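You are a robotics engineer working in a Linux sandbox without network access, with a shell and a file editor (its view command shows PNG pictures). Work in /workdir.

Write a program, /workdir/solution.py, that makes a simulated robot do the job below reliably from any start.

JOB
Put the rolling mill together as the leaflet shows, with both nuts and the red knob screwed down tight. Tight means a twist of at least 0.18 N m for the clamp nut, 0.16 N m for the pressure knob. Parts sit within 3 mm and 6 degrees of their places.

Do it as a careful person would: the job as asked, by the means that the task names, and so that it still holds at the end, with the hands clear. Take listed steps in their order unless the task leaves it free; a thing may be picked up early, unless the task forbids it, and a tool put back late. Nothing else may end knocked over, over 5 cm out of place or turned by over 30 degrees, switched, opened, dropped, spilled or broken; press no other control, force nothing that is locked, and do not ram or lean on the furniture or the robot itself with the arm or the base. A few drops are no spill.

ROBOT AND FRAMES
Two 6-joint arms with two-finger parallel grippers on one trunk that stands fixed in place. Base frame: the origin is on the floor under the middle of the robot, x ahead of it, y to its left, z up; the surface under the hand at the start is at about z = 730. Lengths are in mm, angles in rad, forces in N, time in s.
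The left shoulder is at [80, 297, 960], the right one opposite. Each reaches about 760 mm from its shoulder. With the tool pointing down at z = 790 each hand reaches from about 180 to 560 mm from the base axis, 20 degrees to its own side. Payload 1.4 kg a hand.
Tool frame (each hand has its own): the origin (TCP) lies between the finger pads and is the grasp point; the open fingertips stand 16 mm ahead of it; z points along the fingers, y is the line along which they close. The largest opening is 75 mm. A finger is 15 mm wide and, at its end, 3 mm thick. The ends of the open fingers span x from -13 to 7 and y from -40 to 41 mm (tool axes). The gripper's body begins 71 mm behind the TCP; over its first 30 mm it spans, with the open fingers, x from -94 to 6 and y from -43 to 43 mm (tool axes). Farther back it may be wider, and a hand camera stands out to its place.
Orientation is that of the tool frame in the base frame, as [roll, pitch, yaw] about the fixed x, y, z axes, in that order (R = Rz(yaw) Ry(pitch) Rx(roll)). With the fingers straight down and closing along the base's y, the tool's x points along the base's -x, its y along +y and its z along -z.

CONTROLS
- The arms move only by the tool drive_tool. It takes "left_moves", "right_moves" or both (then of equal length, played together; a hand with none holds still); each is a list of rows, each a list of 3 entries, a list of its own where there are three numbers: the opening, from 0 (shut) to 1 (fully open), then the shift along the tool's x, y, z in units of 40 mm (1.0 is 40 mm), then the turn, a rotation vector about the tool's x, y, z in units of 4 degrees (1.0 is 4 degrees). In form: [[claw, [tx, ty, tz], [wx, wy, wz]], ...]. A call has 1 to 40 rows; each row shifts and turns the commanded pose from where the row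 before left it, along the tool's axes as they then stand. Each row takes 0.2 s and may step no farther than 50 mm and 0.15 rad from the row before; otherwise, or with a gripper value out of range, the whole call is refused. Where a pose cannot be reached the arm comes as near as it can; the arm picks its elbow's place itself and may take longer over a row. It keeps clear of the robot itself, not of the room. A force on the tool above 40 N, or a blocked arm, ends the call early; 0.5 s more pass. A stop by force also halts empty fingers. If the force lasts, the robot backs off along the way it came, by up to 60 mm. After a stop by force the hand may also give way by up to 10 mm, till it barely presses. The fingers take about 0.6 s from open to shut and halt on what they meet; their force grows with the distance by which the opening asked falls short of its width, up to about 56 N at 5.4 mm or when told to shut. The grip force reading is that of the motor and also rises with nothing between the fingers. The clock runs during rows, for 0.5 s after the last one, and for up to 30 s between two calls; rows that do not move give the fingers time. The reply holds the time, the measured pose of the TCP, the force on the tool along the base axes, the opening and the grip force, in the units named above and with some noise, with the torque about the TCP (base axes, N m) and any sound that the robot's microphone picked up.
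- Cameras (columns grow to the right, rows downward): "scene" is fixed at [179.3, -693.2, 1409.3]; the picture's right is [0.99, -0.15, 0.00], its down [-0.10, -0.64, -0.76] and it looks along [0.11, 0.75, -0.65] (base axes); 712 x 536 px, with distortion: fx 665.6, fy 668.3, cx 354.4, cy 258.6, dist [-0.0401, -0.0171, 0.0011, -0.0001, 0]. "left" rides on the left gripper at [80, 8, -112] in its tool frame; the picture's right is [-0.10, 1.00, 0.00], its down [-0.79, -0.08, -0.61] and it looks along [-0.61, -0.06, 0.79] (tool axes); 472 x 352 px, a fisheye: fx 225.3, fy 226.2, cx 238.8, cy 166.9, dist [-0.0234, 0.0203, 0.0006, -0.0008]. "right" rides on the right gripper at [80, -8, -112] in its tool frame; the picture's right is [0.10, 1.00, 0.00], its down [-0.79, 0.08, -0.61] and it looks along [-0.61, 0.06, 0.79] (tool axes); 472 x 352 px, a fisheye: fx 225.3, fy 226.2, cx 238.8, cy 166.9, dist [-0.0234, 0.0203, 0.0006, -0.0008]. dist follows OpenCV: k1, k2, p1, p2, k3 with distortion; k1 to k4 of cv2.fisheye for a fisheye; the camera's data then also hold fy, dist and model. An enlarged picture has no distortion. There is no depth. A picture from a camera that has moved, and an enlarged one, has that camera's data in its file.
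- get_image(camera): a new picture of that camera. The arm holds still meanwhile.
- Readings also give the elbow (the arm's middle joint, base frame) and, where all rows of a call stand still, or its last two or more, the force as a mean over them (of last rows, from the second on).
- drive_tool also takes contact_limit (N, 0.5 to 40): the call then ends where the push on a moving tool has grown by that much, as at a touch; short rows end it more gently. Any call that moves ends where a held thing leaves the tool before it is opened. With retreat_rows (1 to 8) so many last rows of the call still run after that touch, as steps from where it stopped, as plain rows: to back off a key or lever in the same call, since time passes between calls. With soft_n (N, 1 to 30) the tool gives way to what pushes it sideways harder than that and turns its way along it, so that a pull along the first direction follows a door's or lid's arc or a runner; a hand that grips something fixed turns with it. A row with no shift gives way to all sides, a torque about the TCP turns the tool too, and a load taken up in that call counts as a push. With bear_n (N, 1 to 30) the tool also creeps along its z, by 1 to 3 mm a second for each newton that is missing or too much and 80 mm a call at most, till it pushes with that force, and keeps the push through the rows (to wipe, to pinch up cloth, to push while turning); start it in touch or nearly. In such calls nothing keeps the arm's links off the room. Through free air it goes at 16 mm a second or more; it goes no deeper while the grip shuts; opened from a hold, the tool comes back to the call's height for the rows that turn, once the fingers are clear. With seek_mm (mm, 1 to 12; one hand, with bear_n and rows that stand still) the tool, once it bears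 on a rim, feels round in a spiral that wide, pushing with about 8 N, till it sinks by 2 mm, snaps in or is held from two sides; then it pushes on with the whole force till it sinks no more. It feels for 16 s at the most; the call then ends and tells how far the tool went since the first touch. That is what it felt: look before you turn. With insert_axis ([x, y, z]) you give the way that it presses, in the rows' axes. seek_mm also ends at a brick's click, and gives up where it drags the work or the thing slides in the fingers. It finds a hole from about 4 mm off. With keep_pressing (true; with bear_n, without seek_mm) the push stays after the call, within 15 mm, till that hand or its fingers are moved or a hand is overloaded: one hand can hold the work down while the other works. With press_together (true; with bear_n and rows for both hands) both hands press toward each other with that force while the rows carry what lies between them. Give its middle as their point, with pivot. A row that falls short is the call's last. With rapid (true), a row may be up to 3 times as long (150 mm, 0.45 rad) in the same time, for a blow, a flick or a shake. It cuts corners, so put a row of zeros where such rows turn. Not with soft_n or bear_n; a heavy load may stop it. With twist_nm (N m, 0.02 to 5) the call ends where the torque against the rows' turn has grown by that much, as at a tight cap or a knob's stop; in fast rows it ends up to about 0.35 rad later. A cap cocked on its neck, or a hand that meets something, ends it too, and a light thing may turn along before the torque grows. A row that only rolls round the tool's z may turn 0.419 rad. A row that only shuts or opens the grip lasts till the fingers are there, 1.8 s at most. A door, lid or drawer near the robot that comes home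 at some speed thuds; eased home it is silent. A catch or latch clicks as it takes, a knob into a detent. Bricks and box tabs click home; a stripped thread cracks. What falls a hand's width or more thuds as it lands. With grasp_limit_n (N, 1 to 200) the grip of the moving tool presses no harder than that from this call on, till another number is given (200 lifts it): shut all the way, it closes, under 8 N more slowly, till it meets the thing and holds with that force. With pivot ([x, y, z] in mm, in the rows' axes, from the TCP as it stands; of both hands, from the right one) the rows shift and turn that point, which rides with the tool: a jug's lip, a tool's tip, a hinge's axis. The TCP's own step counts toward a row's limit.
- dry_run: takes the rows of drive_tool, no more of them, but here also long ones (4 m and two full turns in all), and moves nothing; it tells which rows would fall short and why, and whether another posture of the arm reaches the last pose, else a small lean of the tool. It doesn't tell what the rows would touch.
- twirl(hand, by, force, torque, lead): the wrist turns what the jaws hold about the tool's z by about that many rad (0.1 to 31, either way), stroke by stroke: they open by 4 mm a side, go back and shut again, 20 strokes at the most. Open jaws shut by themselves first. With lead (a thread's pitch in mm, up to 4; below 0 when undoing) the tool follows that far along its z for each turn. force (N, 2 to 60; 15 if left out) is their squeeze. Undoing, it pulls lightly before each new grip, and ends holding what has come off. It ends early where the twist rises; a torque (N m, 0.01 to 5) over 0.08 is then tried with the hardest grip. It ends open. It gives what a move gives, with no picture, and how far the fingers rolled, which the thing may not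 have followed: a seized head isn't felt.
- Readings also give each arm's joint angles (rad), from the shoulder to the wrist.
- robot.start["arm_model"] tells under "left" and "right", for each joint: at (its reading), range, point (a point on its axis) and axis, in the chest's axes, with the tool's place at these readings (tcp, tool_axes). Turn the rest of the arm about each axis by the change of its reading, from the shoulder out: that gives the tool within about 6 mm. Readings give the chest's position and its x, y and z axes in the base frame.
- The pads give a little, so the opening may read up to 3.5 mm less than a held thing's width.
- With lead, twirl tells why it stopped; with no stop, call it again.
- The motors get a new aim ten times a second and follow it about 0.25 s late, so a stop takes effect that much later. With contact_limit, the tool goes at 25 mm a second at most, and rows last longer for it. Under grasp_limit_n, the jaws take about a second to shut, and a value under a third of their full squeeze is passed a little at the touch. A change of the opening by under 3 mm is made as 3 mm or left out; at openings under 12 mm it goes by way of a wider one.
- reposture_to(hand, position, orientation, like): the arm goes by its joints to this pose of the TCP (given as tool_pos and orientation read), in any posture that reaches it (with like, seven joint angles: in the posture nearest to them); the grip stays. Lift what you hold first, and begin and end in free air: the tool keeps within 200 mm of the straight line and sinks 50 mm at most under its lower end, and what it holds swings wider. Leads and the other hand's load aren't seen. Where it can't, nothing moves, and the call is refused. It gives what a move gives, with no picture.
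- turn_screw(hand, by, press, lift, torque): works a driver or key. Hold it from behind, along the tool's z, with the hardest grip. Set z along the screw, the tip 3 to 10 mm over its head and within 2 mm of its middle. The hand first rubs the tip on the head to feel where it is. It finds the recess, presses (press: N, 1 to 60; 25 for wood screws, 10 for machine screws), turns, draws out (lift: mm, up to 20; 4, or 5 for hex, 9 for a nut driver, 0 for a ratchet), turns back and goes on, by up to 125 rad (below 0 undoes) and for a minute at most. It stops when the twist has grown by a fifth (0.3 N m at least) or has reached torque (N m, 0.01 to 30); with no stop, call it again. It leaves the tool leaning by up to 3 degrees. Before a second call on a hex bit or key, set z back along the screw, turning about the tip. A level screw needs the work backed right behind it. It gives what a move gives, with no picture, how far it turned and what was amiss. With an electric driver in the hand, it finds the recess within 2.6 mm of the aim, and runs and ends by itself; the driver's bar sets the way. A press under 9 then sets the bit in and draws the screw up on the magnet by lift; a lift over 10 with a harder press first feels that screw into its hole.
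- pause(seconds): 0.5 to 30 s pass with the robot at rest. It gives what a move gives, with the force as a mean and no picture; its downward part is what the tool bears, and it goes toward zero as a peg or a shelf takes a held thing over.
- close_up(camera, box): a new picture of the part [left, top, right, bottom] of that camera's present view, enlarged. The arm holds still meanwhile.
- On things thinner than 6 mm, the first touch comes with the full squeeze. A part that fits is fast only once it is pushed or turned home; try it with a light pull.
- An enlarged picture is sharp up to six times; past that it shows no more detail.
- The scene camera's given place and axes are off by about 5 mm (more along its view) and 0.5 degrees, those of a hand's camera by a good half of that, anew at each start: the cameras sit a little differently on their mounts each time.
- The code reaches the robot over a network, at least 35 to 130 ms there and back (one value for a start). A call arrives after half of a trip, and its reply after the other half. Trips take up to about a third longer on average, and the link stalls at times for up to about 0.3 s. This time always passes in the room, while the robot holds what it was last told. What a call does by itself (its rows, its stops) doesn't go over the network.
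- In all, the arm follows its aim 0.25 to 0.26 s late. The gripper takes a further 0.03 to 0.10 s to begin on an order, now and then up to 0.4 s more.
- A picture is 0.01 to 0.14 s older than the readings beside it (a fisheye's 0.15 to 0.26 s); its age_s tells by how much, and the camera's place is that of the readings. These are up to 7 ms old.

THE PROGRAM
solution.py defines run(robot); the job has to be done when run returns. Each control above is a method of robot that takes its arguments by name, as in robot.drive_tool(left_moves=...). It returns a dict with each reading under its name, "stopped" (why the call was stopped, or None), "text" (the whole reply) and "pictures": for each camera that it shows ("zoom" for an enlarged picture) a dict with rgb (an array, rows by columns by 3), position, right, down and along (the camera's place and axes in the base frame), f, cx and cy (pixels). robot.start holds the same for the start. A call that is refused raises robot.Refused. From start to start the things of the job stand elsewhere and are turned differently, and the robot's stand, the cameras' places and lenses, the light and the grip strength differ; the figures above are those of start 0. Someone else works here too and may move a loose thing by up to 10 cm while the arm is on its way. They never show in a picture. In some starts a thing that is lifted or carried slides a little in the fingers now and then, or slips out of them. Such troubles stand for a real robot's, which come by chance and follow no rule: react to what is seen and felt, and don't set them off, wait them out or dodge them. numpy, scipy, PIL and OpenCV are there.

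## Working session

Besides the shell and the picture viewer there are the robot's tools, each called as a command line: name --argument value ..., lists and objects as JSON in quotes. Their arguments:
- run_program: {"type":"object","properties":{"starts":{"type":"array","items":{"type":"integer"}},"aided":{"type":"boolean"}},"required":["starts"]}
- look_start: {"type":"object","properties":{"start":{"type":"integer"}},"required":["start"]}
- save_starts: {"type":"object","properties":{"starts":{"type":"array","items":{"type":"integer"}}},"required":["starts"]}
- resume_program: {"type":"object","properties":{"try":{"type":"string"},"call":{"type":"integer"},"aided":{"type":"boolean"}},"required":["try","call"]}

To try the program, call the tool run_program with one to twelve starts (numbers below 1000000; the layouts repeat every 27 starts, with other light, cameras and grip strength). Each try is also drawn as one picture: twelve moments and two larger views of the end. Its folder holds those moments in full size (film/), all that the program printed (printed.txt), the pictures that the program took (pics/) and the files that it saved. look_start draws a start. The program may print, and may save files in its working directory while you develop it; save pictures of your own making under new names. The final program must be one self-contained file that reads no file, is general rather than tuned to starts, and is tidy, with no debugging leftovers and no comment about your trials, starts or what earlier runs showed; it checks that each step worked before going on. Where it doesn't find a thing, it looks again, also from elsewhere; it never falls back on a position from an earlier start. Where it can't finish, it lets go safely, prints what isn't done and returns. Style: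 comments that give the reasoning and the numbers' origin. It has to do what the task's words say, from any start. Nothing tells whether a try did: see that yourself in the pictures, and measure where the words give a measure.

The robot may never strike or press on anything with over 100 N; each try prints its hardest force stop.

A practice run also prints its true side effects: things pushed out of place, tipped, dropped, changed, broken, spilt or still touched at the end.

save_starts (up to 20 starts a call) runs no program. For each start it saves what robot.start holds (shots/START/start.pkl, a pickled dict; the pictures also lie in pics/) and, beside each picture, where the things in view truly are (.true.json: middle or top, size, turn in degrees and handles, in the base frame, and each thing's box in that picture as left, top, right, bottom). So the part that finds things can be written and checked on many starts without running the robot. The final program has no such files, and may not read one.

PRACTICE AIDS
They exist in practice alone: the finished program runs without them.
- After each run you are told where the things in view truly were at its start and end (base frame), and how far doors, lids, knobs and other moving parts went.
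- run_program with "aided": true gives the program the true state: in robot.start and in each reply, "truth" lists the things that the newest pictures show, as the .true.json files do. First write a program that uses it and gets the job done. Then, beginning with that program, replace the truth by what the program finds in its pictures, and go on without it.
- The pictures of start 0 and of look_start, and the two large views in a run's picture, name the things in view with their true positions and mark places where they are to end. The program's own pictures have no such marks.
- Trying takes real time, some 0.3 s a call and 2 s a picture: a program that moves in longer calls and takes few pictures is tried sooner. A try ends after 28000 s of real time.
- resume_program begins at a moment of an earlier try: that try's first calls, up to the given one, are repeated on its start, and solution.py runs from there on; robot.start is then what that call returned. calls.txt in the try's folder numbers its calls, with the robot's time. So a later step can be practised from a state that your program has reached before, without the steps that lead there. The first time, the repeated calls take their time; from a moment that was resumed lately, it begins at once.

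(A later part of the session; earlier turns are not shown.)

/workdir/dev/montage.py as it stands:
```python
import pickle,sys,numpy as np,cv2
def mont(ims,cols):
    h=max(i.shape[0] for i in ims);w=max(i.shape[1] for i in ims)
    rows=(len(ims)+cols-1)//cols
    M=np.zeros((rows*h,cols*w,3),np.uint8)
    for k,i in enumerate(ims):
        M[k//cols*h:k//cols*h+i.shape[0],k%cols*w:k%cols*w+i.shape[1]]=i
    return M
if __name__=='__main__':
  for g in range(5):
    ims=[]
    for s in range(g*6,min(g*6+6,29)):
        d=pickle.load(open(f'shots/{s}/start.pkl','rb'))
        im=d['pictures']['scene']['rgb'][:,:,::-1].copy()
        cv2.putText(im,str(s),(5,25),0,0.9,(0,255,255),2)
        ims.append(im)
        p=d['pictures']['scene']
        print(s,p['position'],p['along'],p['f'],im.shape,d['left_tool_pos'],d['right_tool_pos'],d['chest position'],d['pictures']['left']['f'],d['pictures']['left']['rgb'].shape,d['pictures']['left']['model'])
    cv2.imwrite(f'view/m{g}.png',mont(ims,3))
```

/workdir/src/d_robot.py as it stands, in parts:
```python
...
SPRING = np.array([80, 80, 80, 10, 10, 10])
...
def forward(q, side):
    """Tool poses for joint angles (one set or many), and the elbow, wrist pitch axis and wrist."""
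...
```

run_program --starts '[17,21,1,2]' --aided true

```text
start 17: the program ran to its end; ended at 979 s after 419 calls; force stops 0; side effects: mill yoke is still touched; picture: runs/017_start17/film.png
truly, at the start (base frame, mm): short bearing block middle [399.0, 383.0, 748.0], turned 19.0 degrees; short bearing block middle [541.0, -15.0, 748.0], turned 6.0 degrees; tall bearing block middle [631.0, 323.0, 747.0], turned 147.0 degrees; tall bearing block middle [457.0, 231.0, 756.0], turned -133.0 degrees; plain roller middle [262.0, 360.0, 756.0], turned 110.0 degrees; dimpled roller middle [380.0, 262.0, 756.0], turned 92.0 degrees; pressure yoke middle [267.0, -237.0, 748.0], turned -138.0 degrees; bridge plate middle [366.0, -163.0, 752.0], turned -90.0 degrees; steel gear middle [252.0, -52.0, 756.0], turned 48.0 degrees; steel gear middle [571.0, 71.0, 747.0], turned 173.0 degrees; gear guard middle [387.0, -154.0, 771.0], turned -160.0 degrees; hand wheel middle [627.0, 431.0, 740.0], turned -50.0 degrees; feed rest middle [554.0, 297.0, 770.0], turned -4.0 degrees; clamp nut middle [575.0, -196.0, 737.0], turned 67.0 degrees; clamp nut middle [306.0, -134.0, 746.0], turned -173.0 degrees; pressure knob middle [568.0, -101.0, 746.0], turned -112.0 degrees
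truly, at the end (base frame, mm): short bearing block middle [401.0, 128.0, 788.0], turned 90.0 degrees; short bearing block middle [401.0, 40.0, 788.0], turned 90.0 degrees; tall bearing block middle [401.0, 128.0, 815.0], turned 90.0 degrees; tall bearing block middle [401.0, 40.0, 815.0], turned -90.0 degrees; plain roller middle [402.0, 83.0, 791.0], turned 90.0 degrees; dimpled roller middle [401.0, 73.0, 825.0], turned -90.0 degrees; pressure yoke middle [277.0, -231.0, 792.0], turned -139.0 degrees; bridge plate middle [366.0, -163.0, 752.0], turned -90.0 degrees; steel gear middle [252.0, -52.0, 756.0], turned 48.0 degrees; steel gear middle [571.0, 71.0, 747.0], turned 173.0 degrees; gear guard middle [387.0, -154.0, 771.0], turned -169.0 degrees; hand wheel middle [627.0, 431.0, 740.0], turned -50.0 degrees; feed rest middle [554.0, 297.0, 770.0], turned -4.0 degrees; clamp nut middle [575.0, -196.0, 737.0], turned 67.0 degrees; clamp nut middle [306.0, -134.0, 746.0], turned -173.0 degrees; pressure knob middle [568.0, -101.0, 746.0], turned -112.0 degrees
the hand did not get round the tall bearing block
the right arm was stopped: stopped in row 7 (right hand): the held thing left the tool; the commanded pose is now the measured one
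Traceback (most recent call last):
  File "solution.py", line 2013, in run
    if not shop.install(SEATS[k]): print('FAILED',k);break
           ~~~~~~~~~~~~^^^^^^^^^^
  File "solution.py", line 1928, in install
    self.leave(leave)
    ~~~~~~~~~~^^^^^^^
  File "solution.py", line 1877, in leave
    arm, stop, part = move.arm, move.stop, move.arm.held
                      ^^^^^^^^
AttributeError: 'NoneType' object has no attribute 'arm'

start 21: the program ran to its end; ended at 1357 s after 581 calls; force stops 0; side effects: none; picture: runs/017_start21/film.png
truly, at the start (base frame, mm): short bearing block middle [435.0, 378.0, 748.0], turned 98.0 degrees; short bearing block middle [392.0, -77.0, 748.0], turned -2.0 degrees; tall bearing block middle [526.0, 121.0, 756.0], turned -121.0 degrees; tall bearing block middle [466.0, 293.0, 756.0], turned -9.0 degrees; plain roller middle [552.0, 465.0, 747.0], turned -11.0 degrees; dimpled roller middle [316.0, 216.0, 756.0], turned 22.0 degrees; pressure yoke middle [289.0, -163.0, 752.0], turned -90.0 degrees; bridge plate middle [366.0, -163.0, 752.0], turned -90.0 degrees; steel gear middle [230.0, -124.0, 747.0], turned 1.0 degrees; steel gear middle [577.0, -51.0, 747.0], turned -63.0 degrees; gear guard middle [444.0, -38.0, 789.0], turned -84.0 degrees; hand wheel middle [269.0, 385.0, 749.0], turned 6.0 degrees; feed rest middle [255.0, 103.0, 770.0], turned -88.0 degrees; clamp nut middle [615.0, -277.0, 737.0], turned 50.0 degrees; clamp nut middle [287.0, -295.0, 737.0], turned 68.0 degrees; pressure knob middle [496.0, -142.0, 752.0], turned 46.0 degrees
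truly, at the end (base frame, mm): short bearing block middle [401.0, 128.0, 788.0], turned 90.0 degrees; short bearing block middle [401.0, 40.0, 788.0], turned -90.0 degrees; tall bearing block middle [401.0, 40.0, 815.0], turned -90.0 degrees; tall bearing block middle [401.0, 128.0, 815.0], turned -90.0 degrees; plain roller middle [402.0, 84.0, 791.0], turned -90.0 degrees; dimpled roller middle [401.0, 72.0, 825.0], turned -90.0 degrees; pressure yoke middle [401.0, 85.0, 845.0], turned -90.0 degrees; bridge plate middle [366.0, -163.0, 752.0], turned -90.0 degrees; steel gear middle [230.0, -124.0, 747.0], turned 1.0 degrees; steel gear middle [577.0, -51.0, 747.0], turned -63.0 degrees; gear guard middle [444.0, -38.0, 789.0], turned -85.0 degrees; hand wheel middle [269.0, 385.0, 749.0], turned 18.0 degrees; feed rest middle [255.0, 103.0, 770.0], turned -88.0 degrees; clamp nut middle [615.0, -277.0, 737.0], turned 50.0 degrees; clamp nut middle [287.0, -295.0, 737.0], turned 68.0 degrees; pressure knob middle [496.0, -142.0, 752.0], turned 46.0 degrees
the hand did not get round the pressure yoke
no way to take the steel gear was found
no way to take the steel gear was found
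no way to take the steel gear was found
no way to take the steel gear was found
no way to take the steel gear was found
no way to take the steel gear was found
no way to take the steel gear was found
no way to take the steel gear was found
no way to take the steel gear was found
no way to take the steel gear was found
FAILED 7

start 1: the program ran to its end; ended at 397 s after 169 calls; force stops 0; side effects: mill short0 is still touched; picture: runs/017_start1/film.png
truly, at the start (base frame, mm): short bearing block middle [382.0, 393.0, 748.0], turned -81.0 degrees; short bearing block middle [433.0, -41.0, 748.0], turned 95.0 degrees; tall bearing block middle [227.0, 33.0, 756.0], turned 89.0 degrees; tall bearing block middle [444.0, 196.0, 756.0], turned 58.0 degrees; plain roller middle [201.0, 277.0, 756.0], turned 73.0 degrees; dimpled roller middle [311.0, 296.0, 756.0], turned -90.0 degrees; pressure yoke middle [532.0, -322.0, 743.0], turned 31.0 degrees; bridge plate middle [316.0, -163.0, 752.0], turned -90.0 degrees; steel gear middle [590.0, -138.0, 747.0], turned -64.0 degrees; steel gear middle [297.0, -53.0, 756.0], turned 52.0 degrees; gear guard middle [401.0, -218.0, 789.0], turned -90.0 degrees; hand wheel middle [518.0, -6.0, 745.0], turned -180.0 degrees; feed rest middle [232.0, 113.0, 770.0], turned 65.0 degrees; clamp nut middle [434.0, 138.0, 746.0], turned 42.0 degrees; clamp nut middle [530.0, 241.0, 737.0], turned 178.0 degrees; pressure knob middle [432.0, -103.0, 752.0], turned 75.0 degrees
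truly, at the end (base frame, mm): short bearing block middle [383.0, 393.0, 794.0], turned -81.0 degrees; short bearing block middle [351.0, 40.0, 788.0], turned 90.0 degrees; tall bearing block middle [227.0, 33.0, 756.0], turned 89.0 degrees; tall bearing block middle [444.0, 196.0, 756.0], turned 58.0 degrees; plain roller middle [201.0, 277.0, 756.0], turned 73.0 degrees; dimpled roller middle [311.0, 296.0, 756.0], turned -90.0 degrees; pressure yoke middle [532.0, -322.0, 743.0], turned 31.0 degrees; bridge plate middle [316.0, -163.0, 752.0], turned -90.0 degrees; steel gear middle [590.0, -138.0, 747.0], turned -64.0 degrees; steel gear middle [297.0, -53.0, 756.0], turned 52.0 degrees; gear guard middle [401.0, -218.0, 789.0], turned -90.0 degrees; hand wheel middle [518.0, -6.0, 745.0], turned -180.0 degrees; feed rest middle [232.0, 113.0, 770.0], turned 65.0 degrees; clamp nut middle [434.0, 138.0, 746.0], turned 42.0 degrees; clamp nut middle [530.0, 241.0, 737.0], turned 178.0 degrees; pressure knob middle [432.0, -103.0, 752.0], turned 75.0 degrees
Traceback (most recent call last):
  File "solution.py", line 2013, in run
    if not shop.install(SEATS[k]): print('FAILED',k);break
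           ~~~~~~~~~~~~^^^^^^^^^^
  File "solution.py", line 1928, in install
    self.leave(leave)
    ~~~~~~~~~~^^^^^^^
  File "solution.py", line 1877, in leave
    arm, stop, part = move.arm, move.stop, move.arm.held
                      ^^^^^^^^
AttributeError: 'NoneType' object has no attribute 'arm'

start 2: the program ran to its end; ended at 243 s after 101 calls; force stops 0; side effects: mill short1 is still touched; picture: runs/017_start2/film.png
truly, at the start (base frame, mm): short bearing block middle [386.0, 402.0, 739.0], turned 90.0 degrees; short bearing block middle [488.0, 10.0, 748.0], turned 95.0 degrees; tall bearing block middle [594.0, 312.0, 747.0], turned 155.0 degrees; tall bearing block middle [231.0, 324.0, 747.0], turned 172.0 degrees; plain roller middle [293.0, 257.0, 756.0], turned -90.0 degrees; dimpled roller middle [361.0, 246.0, 756.0], turned -90.0 degrees; pressure yoke middle [261.0, -66.0, 752.0], turned -110.0 degrees; bridge plate middle [366.0, -213.0, 752.0], turned -90.0 degrees; steel gear middle [450.0, -265.0, 756.0], turned 111.0 degrees; steel gear middle [508.0, -132.0, 756.0], turned -169.0 degrees; gear guard middle [509.0, -56.0, 789.0], turned -66.0 degrees; hand wheel middle [607.0, 160.0, 740.0], turned -118.0 degrees; feed rest middle [459.0, 448.0, 761.0], turned 129.0 degrees; clamp nut middle [516.0, 77.0, 746.0], turned -113.0 degrees; clamp nut middle [602.0, -97.0, 737.0], turned 91.0 degrees; pressure knob middle [553.0, -403.0, 743.0], turned -18.0 degrees
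truly, at the end (base frame, mm): short bearing block middle [386.0, 402.0, 739.0], turned 90.0 degrees; short bearing block middle [483.0, 12.0, 783.0], turned 93.0 degrees; tall bearing block middle [594.0, 312.0, 747.0], turned 155.0 degrees; tall bearing block middle [231.0, 324.0, 747.0], turned 172.0 degrees; plain roller middle [293.0, 257.0, 756.0], turned -90.0 degrees; dimpled roller middle [361.0, 246.0, 756.0], turned -90.0 degrees; pressure yoke middle [261.0, -66.0, 752.0], turned -110.0 degrees; bridge plate middle [366.0, -213.0, 752.0], turned -90.0 degrees; steel gear middle [450.0, -265.0, 756.0], turned 111.0 degrees; steel gear middle [508.0, -132.0, 756.0], turned -169.0 degrees; gear guard middle [509.0, -56.0, 789.0], turned -66.0 degrees; hand wheel middle [607.0, 160.0, 740.0], turned -118.0 degrees; feed rest middle [459.0, 448.0, 761.0], turned 129.0 degrees; clamp nut middle [602.0, -97.0, 737.0], turned 91.0 degrees; pressure knob middle [553.0, -403.0, 743.0], turned -18.0 degrees; mill frame middle [391.0, 18.0, 813.0], turned -90.0 degrees
Traceback (most recent call last):
  File "solution.py", line 2013, in run
    if not shop.install(SEATS[k]): print('FAILED',k);break
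           ~~~~~~~~~~~~^^^^^^^^^^
  File "solution.py", line 1928, in install
    self.leave(leave)
    ~~~~~~~~~~^^^^^^^
  File "solution.py", line 1877, in leave
    arm, stop, part = move.arm, move.stop, move.arm.held
                      ^^^^^^^^
AttributeError: 'NoneType' object has no attribute 'arm'
```

```bash
cd /workdir && grep -v "SAG\|feel\|bearing #\|inspect" runs/017_start21/log.txt | cut -c1-200 | sed -n '28,400p' | grep -v "watch"
```

```text
c144 verify #21 0.83 133.99 [-1.8 -0.8 -0.8  0.1  1.2 -0.1]
c144 STEP 1 short bearing block 325
c149 found [ 33. 293.  10.] 41.58 [('short bearing block', array([ 36., 295.,  10.]), array([0., 0., 1.]))] 337
c149 route 4.57 l tilt1 x[-1.  -0.1 -0. ] w24+22 s0 @[ 33. 295.  22.] > l tilt0 x[-1.  0. -0.] w24+16 s6 @[-3. 44. 62.]
c154 hover 1.72 0.20
c156 at grip [-3.4 -0.7  1.1  0.1  0.5  0.2]
c157 width 23.80 24.10
c160 route 3.30 hand > l tilt0 x[-1.  0.  0.] w24+16 s6 @[-6. 44. 62.]
c166 lined up [ 2.5  0.9 -1.8 -0.3 -0.6  0. ] [-1.7 -0.1 -5.3  3.1  1.2 -0.4]
c169 lined up [0.5 0.6 0.3 0.1 0.2 0.1] [-0.7 -1.1 -3.8  1.8  0.5  1. ]
c172 lined up [ 0.2  0.2 -1.3 -0.   0.1 -0.1] [-0.7 -4.3 -1.7  2.2  0.   0.3]
c175 lined up [-1.1  0.  -2.1 -0.   0.2 -0.2] [-0.3 -7.2 -3.   0.7 -0.9  0.1]
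c178 lined up [-1.2  0.2 -1.2  0.2  0.2 -0. ] [ 0.  -6.8 -6.9  2.7 -0.8 -1. ]
c179 advance 13.00 [ 1.6 -0.4  2.3 -0.  -0.5 -0. ]
c180 advance 35.00 [ 1.3 -0.7  1.6 -0.  -0.4 -0. ]
c181 advance 57.00 [ 0.9 -0.4  1.9 -0.1 -0.8 -0. ]
c182 advance 81.84 [ 1.1 -0.1  1.8 -0.1 -0.5  0.1]
c187 verify #40 0.80 81.89 [ 0.5 -0.1 -2.3 -0.2 -0.9  0.2]
c187 STEP 2 plain roller 422
c191 found [153. 385.  11.] 97.78 [('plain roller', array([152., 383.,  14.]), array([ 0.3, -0. ,  0.9]))] 430
c191 route 5.00 l tilt15 x[-0.9  0.2 -0.3] w34+22 s0 @[148. 384.  17.] > l tilt33 x[ 0.1  1.  -0.2] w34+16 s12 @[-1.  5. 54.]
c196 hover 3.64 1.14
c198 hover 2.04 0.12
c200 hover 4.35 0.55
c202 at grip [-0.9  3.   2.9 -0.1 -0.3  0. ]
c203 width 33.50 34
c206 route 4.23 hand > l tilt33 x[ 0.1  1.  -0.2] w34+16 s12 @[-2.  6. 55.]
c212 lined up [-11.6   4.5 -16.5   1.8   3.7  -0.1] [ -0.6 -12.4  -9.4 -20.2  10.5  -5.5]
c215 lined up [-5.9  3.  -8.3  0.8  1.9 -0.3] [ -1.7 -19.5 -11.4 -36.5  15.2  -6.9]
c218 lined up [-2.5  3.1 -4.   0.7  0.9  0.2] [ -2.  -20.8 -15.5 -42.4  16.3  -6.7]
c221 lined up [-1.3  0.4 -2.2  0.3  0.4 -0.1] [ -0.3 -22.  -17.1 -44.7  17.4  -7.8]
c224 lined up [-0.6  0.  -1.2  0.1  0.2  0.1] [  0.2 -24.4 -17.  -45.5  17.   -8.1]
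c225 advance 13.00 [-0.2  0.2  0.9  0.   0.1 -0. ]
c226 advance 35.00 [ 0.2 -0.4  3.  -0.  -0.   0.1]
c227 shaken [ 0.4  0.3  0.6  0.1 -0.   0.1]
c228 advance 57.00 [-0.2  0.4  2.   0.1 -0.   0.1]
c229 advance 66.76 [ 0.3  0.4  1.9 -0.  -0.   0.1]
c232 lined up [ 1.  -1.6  3.7 -0.7 -0.5 -0.2] [ -0.1 -20.1 -15.1 -46.8  18.5  -8.1]
c235 lined up [ 1.4 -0.3  1.  -0.3 -0.4  0.2] [ -0.5 -18.8 -17.6 -39.4  17.2  -8. ]
c238 lined up [ 0.8 -0.5  0.7 -0.1 -0.3  0.1] [  1.  -19.1 -17.5 -35.8  14.6  -9.1]
c241 lined up [-1.4  0.4 -1.  -0.   0.4 -0.1] [ -0.7 -19.1 -18.3 -39.4  16.7  -9.3]
c244 lined up [-0.6  0.2 -0.6  0.2  0.1 -0.1] [ -0.7 -19.1 -17.9 -41.5  17.3  -8.8]
c245 advance 13.40 [-1.1  1.1 -1.   0.2  0.2  0. ]
c250 verify #71 0.62 349.22 [ 2.2 -0.3 -1.1 -0.4  1.  -0. ]
c250 STEP 3 tall bearing block 581
c254 found [125.  37.  18.] 45.47 [('tall bearing block', array([125.,  36.,  18.]), array([-0.,  0.,  1.]))] 594
c254 route 3.50 l tilt15 x[-0.8  0.5 -0.3] w24+22 s0 @[121.  38.  33.] > l tilt15 x[-1.   0.  -0.3] w24+16 s0 @[ -4. -44.  90.]
c259 hover 25.63 4.79
c261 hover 9.59 1.59
c263 hover 2.03 0.21
c265 at grip [ 1.5  1.7  2.3  0.1 -0.   0. ]
c266 width 24.10 24.10
c269 route 2.08 hand > l tilt15 x[-1.   0.  -0.3] w24+16 s0 @[ -2. -44.  91.]
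c275 lined up [-1.3  0.6 -6.9  1.   0.8  0.1] [ 0.3 -5.3 -9.8  0.6  1.4  0.7]
c278 lined up [-2.2  1.  -6.   0.7  0.8 -0.1] [  1.  -16.6  -7.6  -4.1   1.7   0.3]
c281 lined up [ 0.4  0.1  1.  -0.1  0.   0.1] [  2.2 -16.5  -5.6  -5.9   0.5  -1.1]
c284 lined up [ 0.6  0.4 -0.9 -0.1 -0.   0.2] [  1.2 -16.9  -6.7  -3.8   0.2  -1.4]
c287 lined up [-0.1 -0.5  0.3  0.1 -0.1 -0.1] [  0.1 -17.2  -5.8  -4.1   1.4   0.4]
c288 advance 13.00 [-0.4  0.8  1.5 -0.1 -0.2  0.1]
c289 advance 35.00 [-0.1  0.2  4.4 -0.1 -0.2 -0. ]
c290 shaken [-0.3 -0.2  4.5 -0.3 -0.2 -0.1]
c294 lined up [ 0.7 -0.7  2.8 -0.3 -0.2 -0. ] [  0.3 -14.3  -3.2  -6.    0.1  -2.1]
c297 lined up [-0.   0.7  1.4  0.  -0.1  0.1] [  1.7 -11.   -3.6  -6.8   0.4  -0.9]
c300 lined up [ 0.3 -0.3  1.4 -0.1 -0.2 -0. ] [ 0.  -9.3 -3.  -6.9  2.1 -0.4]
c303 lined up [ 1.  -0.7  0.4 -0.2 -0.1 -0. ] [ 0.5 -8.4 -3.  -5.1  1.6 -0.8]
c306 lined up [ 1.4 -0.  -0.1 -0.1 -0.1 -0. ] [-0.2 -9.8 -1.7 -2.   1.3  0.1]
c307 advance 13.00 [-1.2  0.6  1.4  0.1  0.2 -0. ]
c308 advance 35.00 [-1.2  0.4  1.2 -0.1  0.2 -0. ]
c309 advance 57.00 [-0.9  0.3  0.3 -0.   0.3 -0. ]
c310 advance 69.93 [-0.2  0.3  1.7  0.1  0.  -0. ]
c315 verify #102 0.87 169.05 [-0.6  1.3 -0.8  0.4  0.8 -0.1]
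c315 STEP 4 tall bearing block 781
c319 found [ 61. 209.  18.] 45.47 [('tall bearing block', array([ 66., 212.,  19.]), array([ 0., -0.,  1.]))] 789
c319 route 3.54 l tilt1 x[-0.2 -1.  -0. ] w24+22 s0 @[ 65. 209.  37.] > l tilt0 x[-1.  0. -0.] w24+16 s0 @[-3. 44. 94.]
c324 hover 3.88 1.90
c326 hover 3.82 0.47
c328 hover 2.04 0.15
c330 at grip [-1.8  0.6  1.9 -0.3  0.2  0. ]
c331 width 24.00 24.10
c334 route 2.27 hand > l tilt1 x[-1. -0.  0.] w24+16 s0 @[-3. 43. 93.]
c340 lined up [ 2.5 -0.1 -3.1 -0.2 -0.2  0. ] [-0.1 -0.9 -5.4  3.3 -1.8 -0.4]
c343 lined up [-0.7 -0.1 -2.8  0.1  0.3 -0. ] [-0.4 -4.8 -6.7  3.1 -1.2 -0.4]
c346 lined up [ 0.4 -0.2 -1.9  0.1  0.1 -0.1] [-1.1 -9.2 -5.5  4.  -1.2 -0.8]
c349 lined up [-0.4  0.1 -2.   0.1  0.2  0.1] [  0.5 -11.8  -7.1   6.1  -1.7  -0.9]
c352 lined up [ 0.6 -0.5  0.1 -0.1  0.  -0.1] [  0.7 -13.5  -4.    5.3  -1.5  -1.2]
c353 advance 13.00 [-1.9  1.4  5.2 -0.   0.2 -0.1]
c354 shaken [-1.9  0.9  5.5 -0.2  0.  -0.1]
c358 lined up [-0.6  0.9 -3.2  0.4  0.1  0.2] [  0.5 -10.9  -6.6   4.9  -2.7  -1.6]
c361 lined up [ 0.8 -0.2 -0.1 -0.  -0.   0.1] [  0.4 -12.7  -2.5   3.   -2.2  -2. ]
c364 lined up [-1.2  0.7 -1.2  0.2  0.3 -0. ] [  0.  -14.8  -4.8   2.3  -2.1  -0.4]
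c367 lined up [-0.9  0.3 -0.5  0.   0.2 -0.1] [  0.9 -13.   -8.8   3.5  -1.8  -0.2]
c370 lined up [-0.1  0.1 -0.  -0.  -0.1  0.1] [ -1.5 -12.9 -10.    4.8  -0.6   0.2]
c371 advance 13.00 [ 1.2 -1.3  4.  -0.2 -0.6 -0. ]
c372 shaken [-0.  -1.3  2.7 -0.1 -0.3 -0.2]
c373 advance 35.00 [ 0.9 -0.7  4.8 -0.2 -0.4 -0. ]
c374 shaken [ 0.7 -0.4  2.7 -0.1 -0.3 -0. ]
c375 advance 57.00 [ 0.3 -1.5  4.5 -0.2 -0.5 -0.1]
c376 shaken [ 0.6 -0.5  3.8 -0.1 -0.3 -0. ]
c380 lined up [ 1.1 -0.3  2.5 -0.1 -0.4  0. ] [-0.2 -8.8 -7.9  3.8 -1.   0.4]
c383 lined up [ 0.9 -0.1  0.8 -0.  -0.2 -0.1] [  0.4 -10.4  -3.4   2.7  -2.2   1.3]
c386 lined up [ 0.  -0.2  0.4 -0.1  0.   0.1] [-0.4 -8.9 -3.8  1.9 -1.7  0.2]
c387 advance 13.00 [ 0.9 -0.1  1.1 -0.1 -0.   0.1]
c388 advance 35.00 [ 0.1 -0.7  1.4 -0.1 -0.1  0.1]
c389 advance 57.00 [ 0.8 -0.  -0.4 -0.1 -0.1  0.2]
c390 advance 70.39 [ 0.9 -0.2  0.5 -0.1 -0.2  0.1]
c395 verify #139 0.78 199.36 [-1.1  0.6 -2.1  0.1  0.6  0.1]
c395 STEP 5 dimpled roller 1004
c399 found [-85. 132.  17.] 86.71 [('dimpled roller', array([-98., 128.,  19.]), array([-0.2,  0. ,  1. ]))] 1013
c399 route 3.10 l tilt16 x[-0.9 -0.3 -0.3] w34+22 s0 @[-103.  125.   26.] > l tilt21 x[ 0.1  1.  -0.2] w34+16 s0 @[-2.  6. 92.]
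c404 hover 1.71 0.50
c406 at grip [-2.6 -0.6  1.   0.3  0.  -0.1]
c407 width 33.50 34
c410 route 0.80 hand > l tilt21 x[ 0.1  1.  -0.3] w34+16 s0 @[-2.  7. 92.]
c416 lined up [-10.9   4.6  -9.4   1.1   2.6   0.1] [  0.5 -13.  -14.7 -15.6   3.8  -2.4]
c419 lined up [-2.3  0.1 -4.2  0.4  0.9 -0.2] [  1.  -18.8 -15.6 -18.1   6.1  -4.4]
c422 lined up [-1.   1.9 -1.9  0.3  0.5  0.1] [ -0.2 -21.3 -15.8 -22.3   6.1  -4.7]
c425 lined up [-0.   1.4 -1.2  0.2  0.3  0.2] [ -0.5 -23.6 -15.  -25.5   5.6  -4.3]
c428 lined up [-0.9 -0.7 -1.1  0.2  0.2 -0.1] [  1.7 -26.1 -13.6 -27.3   5.8  -5.4]
c429 advance 13.00 [-0.3  1.7  3.  -0.1 -0.2  0. ]
c430 advance 32.89 [-0.8 -0.1  3.3 -0.1 -0.2 -0. ]
c431 shaken [-0.3  0.1  1.9 -0.1 -0.2 -0. ]
c434 lined up [-0.8 -0.3  2.4 -0.6 -0.2 -0.1] [  1.  -21.2 -14.2 -28.8   7.5  -4.9]
c437 lined up [ 0.4  0.   1.9 -0.3 -0.3 -0. ] [  0.2 -16.5 -17.1 -26.3   9.2  -4.1]
c440 lined up [ 1.   0.  -0.5 -0.  -0.1 -0.1] [  0.9 -17.8 -16.9 -24.7   8.1  -2. ]
c443 lined up [ 0.3  0.9 -0.8  0.2  0.   0.2] [  0.1 -19.  -17.2 -23.9   6.6  -2.4]
c446 lined up [-2.7 -0.1 -2.6  0.1  0.3 -0.2] [ -0.7 -20.8 -20.6 -24.5   7.3  -2.5]
c447 advance 13.00 [ 1.  -2.4 11.2 -0.2 -0.3 -0.3]
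c448 shaken [ 1.3 -2.6 11.5 -0.7 -0.6 -0. ]
c452 lined up [ 2.1 -0.2  0.9  0.  -0.   0.2] [ -0.8 -21.3 -17.4 -24.3   8.9  -1.6]
c455 lined up [-1.6  0.2 -1.5  0.   0.3 -0. ] [  0.4 -25.  -15.6 -27.7   8.3  -3.5]
c458 lined up [-0.4  0.3 -1.   0.1  0.   0.1] [  1.1 -25.2 -18.1 -25.9   6.6  -4.4]
c461 lined up [ 0.2 -0.5  0.5 -0.1 -0.1 -0. ] [  0.  -24.6 -17.6 -25.4   7.1  -5.1]
c462 advance 13.00 [ 0.2  0.4  2.7 -0.  -0.1  0.1]
c463 advance 26.51 [-0.4 -0.3  4.2 -0.1 -0.2 -0. ]
c464 shaken [ 0.1 -0.6  4.2 -0.2 -0.3 -0. ]
c468 lined up [ 0.5  0.4  0.3 -0.1 -0.1 -0.1] [  0.6 -23.5 -18.6 -24.1   7.5  -4.2]
c469 advance 13.00 [ 0.7  0.1  4.4 -0.2 -0.2 -0. ]
c470 shaken [ 1.2 -0.1  4.7 -0.1 -0.4  0. ]
c474 lined up [ 0.1 -1.3  1.3 -0.1 -0.2  0. ] [  1.3 -22.4 -16.8 -24.4   7.1  -4.3]
c477 lined up [ 1.   0.2  1.4  0.  -0.1 -0.2] [  0.8 -21.2 -14.9 -26.1   7.6  -3.3]
c480 lined up [ 1.   0.4  0.9 -0.1  0.   0.2] [ -0.5 -22.5 -10.2 -30.    7.8  -3.9]
c483 lined up [ 0.1  0.1 -0.1 -0.  -0.1  0.2] [ -0.4 -21.2 -13.  -27.2   7.3  -5.3]
c484 advance 13.00 [-0.2  0.6  1.4  0.  -0.1  0.2]
c485 advance 25.88 [-0.5 -0.1  1.8 -0.1 -0.3 -0. ]
c490 verify #186 0.70 323.81 [ 0.7 -0.7 -2.9 -0.8  2.3 -0.2]
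c490 STEP 6 pressure yoke 1241
c495 found [-110. -245.    6.] 78.77 [('bridge plate', array([ -37., -248.,   12.]), array([ 0., -0.,  1.])), ('pressure yoke', array([-114., -248.,   11.]), array([-0.,  0.,  1.])), ('steel gear', ar
c495 route 3.03 l tilt15 x[-0.   1.  -0.3] w26+22 s0 @[-113. -240.   25.] > l tilt15 x[-0.   1.  -0.3] w26+16 s0 @[ -0.   8. 120.]
c501 hover 23.20 3.92
c503 hover 3.57 0.79
c505 hover 4.16 0.47
c507 at grip [ 3.6 -0.2  3.8 -0.4  0.3 -0.1]
c508 route 3.03 l tilt15 x[-0.   1.  -0.3] w26+22 s0 @[-116. -241.   27.] > l tilt15 x[-0.   1.  -0.3] w26+16 s0 @[ -0.   8. 120.]
c513 hover 1.46 0.23
c515 at grip [ 2.6  0.1  2.6 -0.3  0.2  0.2]
c516 width 25.80 25.80
c519 route 0.98 hand > l tilt15 x[-0.   1.  -0.3] w26+16 s0 @[ -0.   7. 121.]
c525 lined up [-1.5  0.8 -8.1 -0.   1.1 -0. ] [ 1.2 -6.  -8.8  1.4 -0.8  0.1]
c528 lined up [-1.3  1.2 -7.3  0.4  1.1 -0.1] [  0.5 -17.7 -10.7   2.4   2.    0.9]
c531 lined up [-0.8  1.9 -1.9  0.4  0.4  0.2] [ -1.1 -20.3 -12.1  26.5 -12.9  27.4]
c534 lined up [-2.3  1.3 -1.5 -0.   0.2  0.1] [  0.4 -22.3 -14.2  -2.8  -1.5  -0.6]
c537 lined up [-1.2  1.3  0.8  0.4  0.2 -0.1] [  0.4 -17.6 -17.5  -5.7  -2.1  -0.7]
c538 advance 13.00 [ 2.2 -0.5  3.8 -0.3 -0.5  0.1]
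c539 shaken [ 2.6 -0.7  3.6 -0.4 -0.5  0.1]
c543 lined up [ 1.7 -1.4  0.4  0.  -0.4  0.1] [ -0.6 -19.2 -13.4  -4.   -1.6  -1.9]
c546 lined up [ 0.3 -0.8 -0.  -0.  -0.  -0.2] [  1.4 -20.3 -12.   -3.5  -3.1  -1. ]
c549 lined up [-0.1 -0.3 -0.2 -0.1 -0.   0. ] [  1.2 -18.6 -15.5   0.9  -2.6  -2. ]
c550 advance 13.00 [-0.5  0.7  3.3 -0.1 -0.1 -0.1]
c551 shaken [ 1.2 -0.4  3.7 -0.3 -0.4 -0. ]
c555 lined up [-0.1 -0.2  0.3 -0.   0.2  0.1] [ -0.  -19.9 -12.8  -1.5  -1.7  -3.1]
c556 advance 13.00 [-0.8 -1.   1.8 -0.1  0.  -0.2]
c557 advance 36.32 [-0.5 -0.1  3.2 -0.2 -0.2 -0. ]
c558 shaken [-0.1 -0.3  3.2 -0.2 -0.3 -0.1]
c562 lined up [ 0.3 -0.1  2.2 -0.1 -0.4  0.1] [ -1.  -17.6 -10.6  -4.4  -1.4  -2.8]
c565 lined up [ 0.6 -0.3  1.3 -0.2 -0.2 -0.3] [ -0.5 -14.  -12.3  -2.5  -2.1  -0. ]
c568 lined up [-1.2  1.5 -1.9  0.   0.3  0.1] [  0.  -15.  -16.5  -1.6  -2.8  -0.5]
c571 lined up [ 1.5 -0.2  1.9  0.1 -0.4  0.2] [  0.2 -14.8 -10.9  -4.4  -1.6  -0.5]
c574 lined up [ 0.5 -0.6  0.4 -0.1  0.1 -0.1] [ -1.6 -14.7 -10.4  -3.3  -1.7  -0.2]
c575 advance 13.00 [-0.1 -0.8  0.9  0.1  0.3 -0.1]
c576 advance 36.37 [-0.8 -0.4  1.9  0.1  0.1 -0.1]
c581 verify #228 0.82 286.76 [-1.2 -0.6 -2.9 -0.2  0.3 -0.1]
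c581 STEP 7 steel gear 1463
c581 route inf 
c581 route inf 
c581 route inf 
c581 route inf 
c581 route inf 
c581 route inf 
c581 route inf 
c581 route inf 
c581 route inf 
c581 route inf 
```

```bash
cd /workdir && tail -12 runs/017_start2/log.txt | cut -c1-200; tail -8 runs/017_start1/log.txt | cut -c1-200;  tail -22 runs/017_start17/log.txt | cut -c1-200
```

```text
c89 inspect #2
c89 found [ 87. -25.  11.] 41.58 [('short bearing block', array([ 87., -25.,  11.]), array([-0., -0.,  1.]))] 191
c89 route 15.10 l tilt46 x[-0.1  0.7 -0.7] w36+22 s0 @[ 88. -32.  22.] > l tilt45 x[-0.6 -0.4 -0.7] w36+22 s0 @[ 36. 133.  20.] | l tilt30 x[-0.4  0.8 -0.5] w24+22 s0 @[ 23. 142.  22.] > l tilt30 x[-0
c92 watch #3 0.91 351.80 [-0.4  2.2 -1.5  1.5 -0.3 -0.2]
c94 SAG left None [-475.0, 845.0, 1481.0, 330.0, -615.0, -816.0] [0.4, 3.9, -0.2, -4.8, -0.2, 2.1]
c95 watch #4 0.90 330.30 [ 0.  -0.2  0.8 -0.1 -0.1 -0. ]
c95 hover 0.80 0.19
c97 watch #5 0.88 239.87 [-1.6 -1.3 -2.5  1.2  0.3  0.2]
c97 at grip [-1.5  2.3  0.7 -0.8  0.4 -0.3]
c98 width 35.10 35.80
c101 feel #6 0.88 252.00 [-2.3  0.  -1.1  1.3 -2.2  1.5]
c101 route 12.08 hand > hand | hand > hand | hand > l tilt44 x[-0.6 -0.4 -0.7] w36+22 s0 @[ 33. 132.  19.] | l tilt30 x[-0.4  0.8 -0.5] w24+22 s0 @[ 23. 142.  22.] > l tilt30 x[-0.9  0.  -0.5] w24+16 
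c162 SAG left None [-23.0, 520.0, 2105.0, 490.0, 282.0, -1311.0] [-0.4, -6.2, -2.6, 0.0, -0.2, 1.3]
c163 watch #35 0.88 403.18 [ 0.3 -0.2 -0.5 -0.  -0.1 -0.1]
c163 hover 1.45 0.38
c165 watch #36 0.85 391.05 [-0.5  2.  -1.4 -0.2 -0.6  0.3]
c165 at grip [-2.  -1.3  1.   0.2  1.1 -0.4]
c166 width 35.40 35.80
c169 feel #37 0.87 396.98 [-0.   0.3 -1.8 -0.7  0.4 -0.3]
c169 route 10.38 hand > hand | hand > hand | hand > l tilt15 x[-0.  -1.   0.3] w36+22 s0 @[ 30. 251.  22.] | l tilt0 x[-1.  0. -0.] w24+22 s0 @[ 27. 240.  22.] > l tilt0 x[-1.  0. -0.] w24+16 s6 @[-3.
c397 watch #142 0.78 395.61 [-0.1  0.3  1.5 -1.4 -0.5 -0.3]
c397 hover 4.12 1.51
c398 SAG right None [443.0, 434.0, 2159.0, 715.0, -47.0, 332.0] [1.0, -3.1, -2.8, 0.8, -1.7, -0.1]
c399 watch #143 0.80 401.65 [-0.6 -0.6  0.2  0.6 -0.  -0.6]
c399 hover 1.65 0.79
c401 watch #144 0.85 401.03 [ 1.5  1.3  1.3  0.9 -2.1  0.1]
c401 at grip [-3.6 -2.4 -2.2 -1.4  2.2 -0. ]
c402 width 25.80 25.80
c404 REPLY drive_tool clock: 947.3; left_tool_pos: [291.9, 363.6, 1207.6]; left_orientation: [3.115, 0.873, -2.894]; left_force: [0.0, -0.7, 0.5]; left_ft_torque: [0.02, 0.01, 0.01]; left_width: 50.4;
c408 inspect #145
c408 inspect #146
c408 found [-132. -318.   13.] 78.77 [('pressure yoke', array([-131., -319.,   12.]), array([-0.,  0.,  1.]))] 947
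c408 route 12.10 r tilt15 x[-0.7 -0.6  0.3] w26+22 s0 @[-130. -319.   28.] > r tilt15 x[-0.   1.   0.3] w26+22 s0 @[120. -90.  29.] | r tilt30 x[-0.  -0.9 -0.5] w26+22 s0 @[120. -98.  27.] > r tilt30 
c410 watch #147 0.79 386.98 [-0.7 -1.4 -1.4 -0.   0.4 -0.4]
c412 SAG right None [426.0, 476.0, 2088.0, 803.0, -44.0, 317.0] [-0.9, -5.4, 1.6, -1.1, 0.6, 2.8]
c413 watch #148 0.81 383.77 [-0.4  0.1  0.4 -0.4  1.   0.3]
c413 hover 1.13 1.14
c415 watch #149 0.83 383.58 [ 0.  -0.3 -0.1 -1.6 -0.5 -0.2]
c415 at grip [-2.5 -1.5 -0.3  1.5  0.9  0.4]
c416 width 25.80 25.80
c419 feel #150 0.85 335.89 [-2.   0.6 -1.1 -0.  -0.3  0.6]
c419 route 10.32 hand > hand | hand > hand | hand > r tilt15 x[-0.   1.   0.3] w26+22 s0 @[119. -86.  29.] | r tilt30 x[-0.  -0.9 -0.5] w26+22 s0 @[120. -98.  27.] > r tilt30 x[-0.  -0.9 -0.5] w26+16 
```

```bash
cd /workdir && cat > dev/sag.py <<'E'
import sys,re,glob,ast
sys.path.insert(0,'/workdir/dev')
from lib import *
rows=[]
for f in sum((glob.glob(f'/workdir/runs/{a}/log.txt') for a in sys.argv[1:]),[]):
    for l in open(f):
        m=re.match(r'c\d+ SAG (\w+) (.*?) (\[.*?\]) (\[.*?\])',l)
        if m: rows.append((f.split('/')[-2],m[1],m[2],np.array(ast.literal_eval(m[3]))/1e3,np.array(ast.literal_eval(m[4]))))
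def lever(q,side,p):
    T=forward(q+np.vstack([np.zeros(6),1e-4*np.eye(6)]),side)[0]
    h=T[:,2,:3]@p+T[:,2,3]
    return (h[1:]-h[0])/1e-4
if __name__=='__main__':
  for r in sorted(rows,key=lambda r:(r[2],r[0],r[1])):
    if r[2]=='None': print(r[0][4:],r[1][0],r[2],r[3],r[4],lever(r[3],1,np.zeros(3)).round())
E
OMP_NUM_THREADS=1 python dev/sag.py '017_*' | cut -c1-170
```

```text
start1 l None [-0.02  0.54  2.08  0.53  0.28 -1.33] [ 3.  -2.3 -5.5 -0.2  0.9  1.4] [   0. -297. -162.   12.   87.   -3.]
start1 l None [-0.02  0.52  2.1   0.49  0.28 -1.31] [-0.4 -6.2 -2.6  0.  -0.2  1.3] [   0. -299. -168.    5.   87.   -4.]
start1 r None [ 0.7   0.6   1.91  0.18 -0.29 -0.56] [-2.8 -1.9 -1.5 -0.4  0.3  0.5] [   0. -413. -263.  -71.  -23.   -1.]
start1 r None [ 0.7   0.6   1.91  0.18 -0.29 -0.57] [-0.8 -1.4 -3.5  3.2 -0.5 -0.2] [   0. -411. -262.  -70.  -23.   -0.]
start17 l None [-0.48  1.15  0.87  0.81 -0.43 -0.85] [-1.2 -5.4  1.7 -2.7  0.3  2.8] [   0. -534. -294.  -47.  -38.    1.]
start17 l None [-0.48  1.17  0.82  0.84 -0.43 -0.85] [ 0.6  4.9  2.9  0.1 -1.2  1.5] [   0. -536. -294.  -45.  -38.    1.]
start17 l None [-0.48  1.16  0.83  0.83 -0.43 -0.85] [-0.2  0.9 -7.3  4.7 -1.9  0.9] [   0. -536. -294.  -46.  -37.    1.]
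start17 l None [ 0.14  0.56  1.95  0.63  0.   -1.31] [ 2.1  0.  -7.1  4.1  2.9 -0.2] [   0. -324. -184.   10.   43.   -0.]
start17 l None [ 0.14  0.56  1.94  0.64 -0.   -1.31] [-1.  -3.9 -5.3 -3.3  0.9 -0.6] [   0. -324. -183.   12.   42.    0.]
start17 l None [ 0.38  0.1   2.49  0.62 -0.25 -1.54] [-1.6 -2.3 -4.3 -1.8  0.6  1.5] [   0. -190. -164.   17.    1.    3.]
start17 l None [-0.14  0.58  1.8   0.55 -0.15 -0.53] [-1.  -1.9 -2.  -0.3  0.6  0.2] [   0. -372. -227.  -14.   -2.    1.]
start17 l None [-0.15  0.58  1.8   0.55 -0.14 -0.52] [-0.6  1.1 -1.6 -3.3 -1.  -0.8] [   0. -371. -227.  -15.   -2.    1.]
start17 l None [-0.15  0.58  1.81  0.54 -0.15 -0.52] [-0.5 -0.9  3.3 -2.5  0.1  0.1] [   0. -371. -227.  -15.   -2.    1.]
start17 l None [-0.07  1.1   0.94  0.66  0.67  0.99] [ 0.6 -6.4 -0.2 -4.6 -0.8 -3. ] [   0. -556. -321.  -76.   67.    2.]
start17 l None [-0.07  1.09  0.96  0.65  0.68  0.99] [  0.4  -9.2 -10.7  -3.6   1.7  -1.4] [   0. -556. -322.  -76.   69.    2.]
start17 l None [-0.07  1.09  0.96  0.64  0.68  0.99] [  0.1 -12.7 -16.1   2.7   3.   -1.2] [   0. -556. -322.  -77.   69.    2.]
start17 l None [-0.07  1.09  0.95  0.65  0.68  0.99] [ 0.8  1.5 -8.9 -1.9  0.7 -0.8] [   0. -556. -322.  -76.   69.    2.]
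start17 l None [-0.07  1.09  0.96  0.65  0.68  0.99] [ 0.9  3.5 -1.3  2.9  2.6  0.7] [   0. -556. -322.  -76.   68.    2.]
start17 l None [-0.07  1.1   0.94  0.67  0.67  0.99] [ 1.7 -1.4  1.2 -6.8  1.4 -1.8] [   0. -556. -321.  -75.   68.    2.]
start17 l None [-0.03  0.29  2.31  0.37  0.01  1.73] [ 1.1 -1.  -5.1 -1.7 -1.  -0.5] [   0. -300. -225.  -47.  -41.    7.]
start17 l None [-0.04  0.29  2.31  0.37  0.01  1.72] [-1.6 -6.2 -2.1  1.9  0.9  1. ] [   0. -300. -224.  -47.  -40.    7.]
start17 l None [-0.04  0.29  2.31  0.37  0.02  1.72] [ 0.4 -2.9 -5.7  0.4 -0.5  1.5] [   0. -300. -224.  -47.  -40.    7.]
start17 r None [ 0.43  0.43  2.16  0.71 -0.03  0.36] [-0.6 -0.1 -9.8  4.2 -0.8 -0.3] [   0. -210.  -99.   80.  -20.   -1.]
start17 r None [ 0.44  0.43  2.16  0.71 -0.05  0.33] [ 1.  -3.1 -2.8  0.8 -1.7 -0.1] [   0. -209.  -98.   81.  -22.   -0.]
start17 r None [ 0.43  0.48  2.09  0.8  -0.04  0.32] [-0.9 -5.4  1.6 -1.1  0.6  2.8] [   0. -211.  -90.   94.  -20.   -1.]
start2 l None [-0.47  0.84  1.48  0.33 -0.61 -0.82] [ 0.4  3.9 -0.2 -4.8 -0.2  2.1] [   0. -497. -299.  -80.  -62.    0.]
start21 l None [ 0.2   0.8   1.53  0.84 -0.   -0.08] [ 1.9 -0.3 -3.9  0.5  3.2 -2.3] [   0. -360. -171.   49.    3.    0.]
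start21 l None [ 0.33  1.03  1.04  0.84 -0.11 -0.52] [-2.2  0.  -5.4  4.5  0.9 -0.7] [   0. -486. -260.  -16.    4.   -1.]
start21 l None [ 0.33  1.03  1.03  0.86 -0.11 -0.52] [-1.   4.6 -9.1  0.2 -2.4 -1. ] [   0. -486. -259.  -15.    4.   -1.]
start21 l None [ 0.33  1.03  1.03  0.86 -0.1  -0.52] [-2.8  7.8 -3.5  1.6  0.1 -0.1] [   0. -485. -259.  -14.    4.   -1.]
start21 l None [-0.35  0.94  1.16  0.81 -0.06 -0.17] [ 0.7  3.8 -1.1  0.3 -0.8  0.1] [   0. -467. -254.  -12.   -2.    1.]
start21 l None [-0.35  0.94  1.16  0.81 -0.06 -0.19] [ 0.2  7.7 -0.9 -0.1  1.   0.6] [   0. -467. -254.  -13.   -1.    0.]
start21 l None [-0.36  0.94  1.17  0.81 -0.06 -0.19] [-0.6  1.8 -4.3 -1.6  0.1 -1.1] [   0. -467. -254.  -13.   -2.    1.]
start21 l None [ 0.09  0.74  1.56  0.87 -0.01  1.35] [-0.1 -2.5 -3.4  1.5  2.6 -0.8] [   0. -384. -206.   17.  -44.   -1.]
start21 l None [ 0.09  0.74  1.56  0.88 -0.01  1.32] [ 0.9  1.1  0.3  2.  -1.5 -0.7] [   0. -382. -205.   19.  -45.   -1.]
start21 l None [ 0.08  0.74  1.56  0.87 -0.01  1.32] [-0.4  3.6 -5.7 -1.4  0.6  0.4] [   0. -383. -205.   18.  -45.   -1.]
start21 l None [-0.43  0.22  2.35  0.48  0.24  0.78] [-1.8 -5.  -6.3  0.6  0.5 -0.5] [   0. -233. -176.    8.   10.   -5.]
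start21 l None [-1.08  1.01  1.02  0.91 -0.15 -0.49] [-0.3  2.9  4.  -3.3 -0.1 -0.1] [   0. -482. -258.  -12.   -5.    1.]
start21 l None [-1.08  1.    1.03  0.9  -0.14 -0.48] [ 0.5  1.6 -2.2 -3.3 -2.   0. ] [   0. -481. -258.  -12.   -4.    1.]
start21 l None [-1.08  1.    1.03  0.9  -0.15 -0.48] [ 0.8  5.5 -0.4 -4.4 -0.2 -1.7] [   0. -481. -258.  -12.   -4.    1.]
start21 l None [-1.08  1.    1.03  0.9  -0.15 -0.48] [ 0.5  4.1  1.1 -8.2 -0.7  0.1] [   0. -481. -259.  -13.   -4.    1.]
start21 r None [0.42 0.6  1.91 0.47 0.45 1.01] [ 1.7  0.5 -4.9 -1.6  1.3  0.1] [   0. -360. -211.  -17.   38.   -4.]
start21 r None [0.42 0.6  1.9  0.48 0.45 1.01] [-0.2 -0.9  1.7  0.5 -0.  -1.9] [   0. -360. -210.  -16.   38.   -4.]
start21 r None [0.42 0.6  1.91 0.47 0.45 1.01] [ 0.5 -3.  -4.6 -3.9  0.1  0.9] [   0. -359. -210.  -17.   38.   -4.]
```

```bash
cd /workdir && cat >> dev/sag.py <<'E'
E
python - <<'E'
s=open('/workdir/dev/sag.py').read()
s=s[:s.index("if __name__")]+'''if __name__=='__main__':
  for k in sorted({r[2] for r in rows}):
   for run in sorted({r[0] for r in rows if r[2]==k}):
    R=[r for r in rows if r[2]==k and r[0]==run]
    A=np.array([lever(r[3],1,np.array([0,0,8.])) for r in R])*9.81e-3/SPRING; b=np.array([r[4] for r in R])
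    per=(A*b).sum(0)/np.maximum((A*A).sum(0),1e-12)
    m=(A*b).sum()/(A*A).sum()
    print(k,run,len(R),'g=%.0f'%m,per[1:].round(),'mean res',(b-m*A).mean(0).round(1),'sd',(b-m*A).std(0).round(1))
'''
open('/workdir/dev/sag.py','w').write(s)
E
OMP_NUM_THREADS=1 python dev/sag.py '017_*' | cut -c1-200; grep -o "left_force: [^;]*" runs/017_start21/calls.txt | head -3; head -c 600 runs/017_start21/calls.txt
```

```text
None 017_start1 4 g=17 [  61.  111.  -19.    4. -373.] mean res [-0.2 -2.2 -2.8  1.2 -0.4  0.8] sd [2.1 2.  1.5 1.9 0.9 0.7]
None 017_start17 21 g=36 [ 44. 120.  15.  21.  28.] mean res [ 0.  -0.6 -2.7  0.3  0.   0. ] sd [1.  4.1 4.9 3.2 1.3 1.4]
None 017_start2 1 g=11 [ -64.    5.   59.    3. 5035.] mean res [ 0.4  4.6  0.2 -3.9  0.5  2.1] sd [0. 0. 0. 0. 0. 0.]
None 017_start21 18 g=-6 [-43.  90.  51.   1.  72.] mean res [-0.1  1.6 -2.9 -0.9  0.1 -0.5] sd [1.2 3.4 3.2 2.9 1.4 0.9]
dimpled roller 017_start17 10 g=573 [613. 557. 622. 543. 468.] mean res [ 1.  -1.8  0.5 -3.  -2.4  2.3] sd [1.4 1.8 3.1 4.  2.2 1.2]
dimpled roller 017_start21 19 g=597 [615. 608. 600. 469. 529.] mean res [ 0.3 -0.9 -0.4 -0.2 -2.7  0.7] sd [1.  3.2 2.9 2.7 1.1 1.4]
plain roller 017_start17 8 g=573 [600. 551. 580. 535. 481.] mean res [ 0.7 -1.3  0.8 -0.7 -1.6  1.9] sd [1.2 2.7 1.8 7.1 1.6 1.3]
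plain roller 017_start21 10 g=552 [592. 576. 546. 527. 534.] mean res [-0.5 -1.9 -1.1  0.7 -1.1  0.4] sd [1.2 2.2 3.1 5.2 1.5 0.8]
pressure yoke 017_start21 14 g=493 [ 478.  525.  652.  463. -595.] mean res [-0.   0.7 -1.  -0.8  0.1 -1.5] sd [1.3 3.8 3.1 3.4 1.6 1.4]
short bearing block 017_start1 10 g=137 [  159.   160.   107.   129. -1355.] mean res [ 0.  -1.1 -0.8  1.5  0.3  0.8] sd [1.4 4.  2.7 2.1 1.  1. ]
short bearing block 017_start17 7 g=138 [ 153.  149.  127.  148. -296.] mean res [ 0.7 -0.7 -0.3 -0.4  0.7 -1.2] sd [1.1 1.8 2.4 3.7 1.7 1.6]
short bearing block 017_start21 10 g=131 [123. 216. 110. 124. 420.] mean res [-0.2  0.3 -2.6 -2.   0.7  0.3] sd [1.2 2.9 2.3 2.  1.4 1.5]
tall bearing block 017_start17 10 g=213 [ 255.  233.  199.  197. -115.] mean res [-0.5 -1.9 -0.9  0.5  1.1 -0.6] sd [1.2 2.9 2.4 3.9 2.  1.2]
tall bearing block 017_start21 23 g=232 [302. 243. 129. 137. 887.] mean res [ 0.3 -3.3 -0.5 -4.5  1.5 -0.4] sd [1.1 4.1 3.2 2.5 0.9 1.2]
1 3.8 s drive_tool
2 7.1 s drive_tool
3 11.6 s drive_tool
4 11.6 s close_up
5 16.4 s drive_tool
6 20.8 s drive_tool
7 20.9 s close_up
8 26.4 s drive_tool
9 30.2 s drive_tool
10 30.3 s close_up
11 34.4 s drive_tool
12 37.2 s drive_tool
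13 37.3 s close_up
14 40.7 s drive_tool
15 47.5 s drive_tool
16 47.6 s close_up
17 47.7 s close_up
18 56.4 s drive_tool
19 58.0 s drive_tool
20 58.0 s close_up
21 58.1 s close_up
22 62.6 s drive_tool
23 62.6 s close_up
24 62.8 s close_up
25 70.9 s drive_tool
26 70.9 s close_up
27 71.0 s close_up
28 76.7 s drive_tool
29 76.8 s close_up
30 83.2 s drive_tool
31 83.3
```

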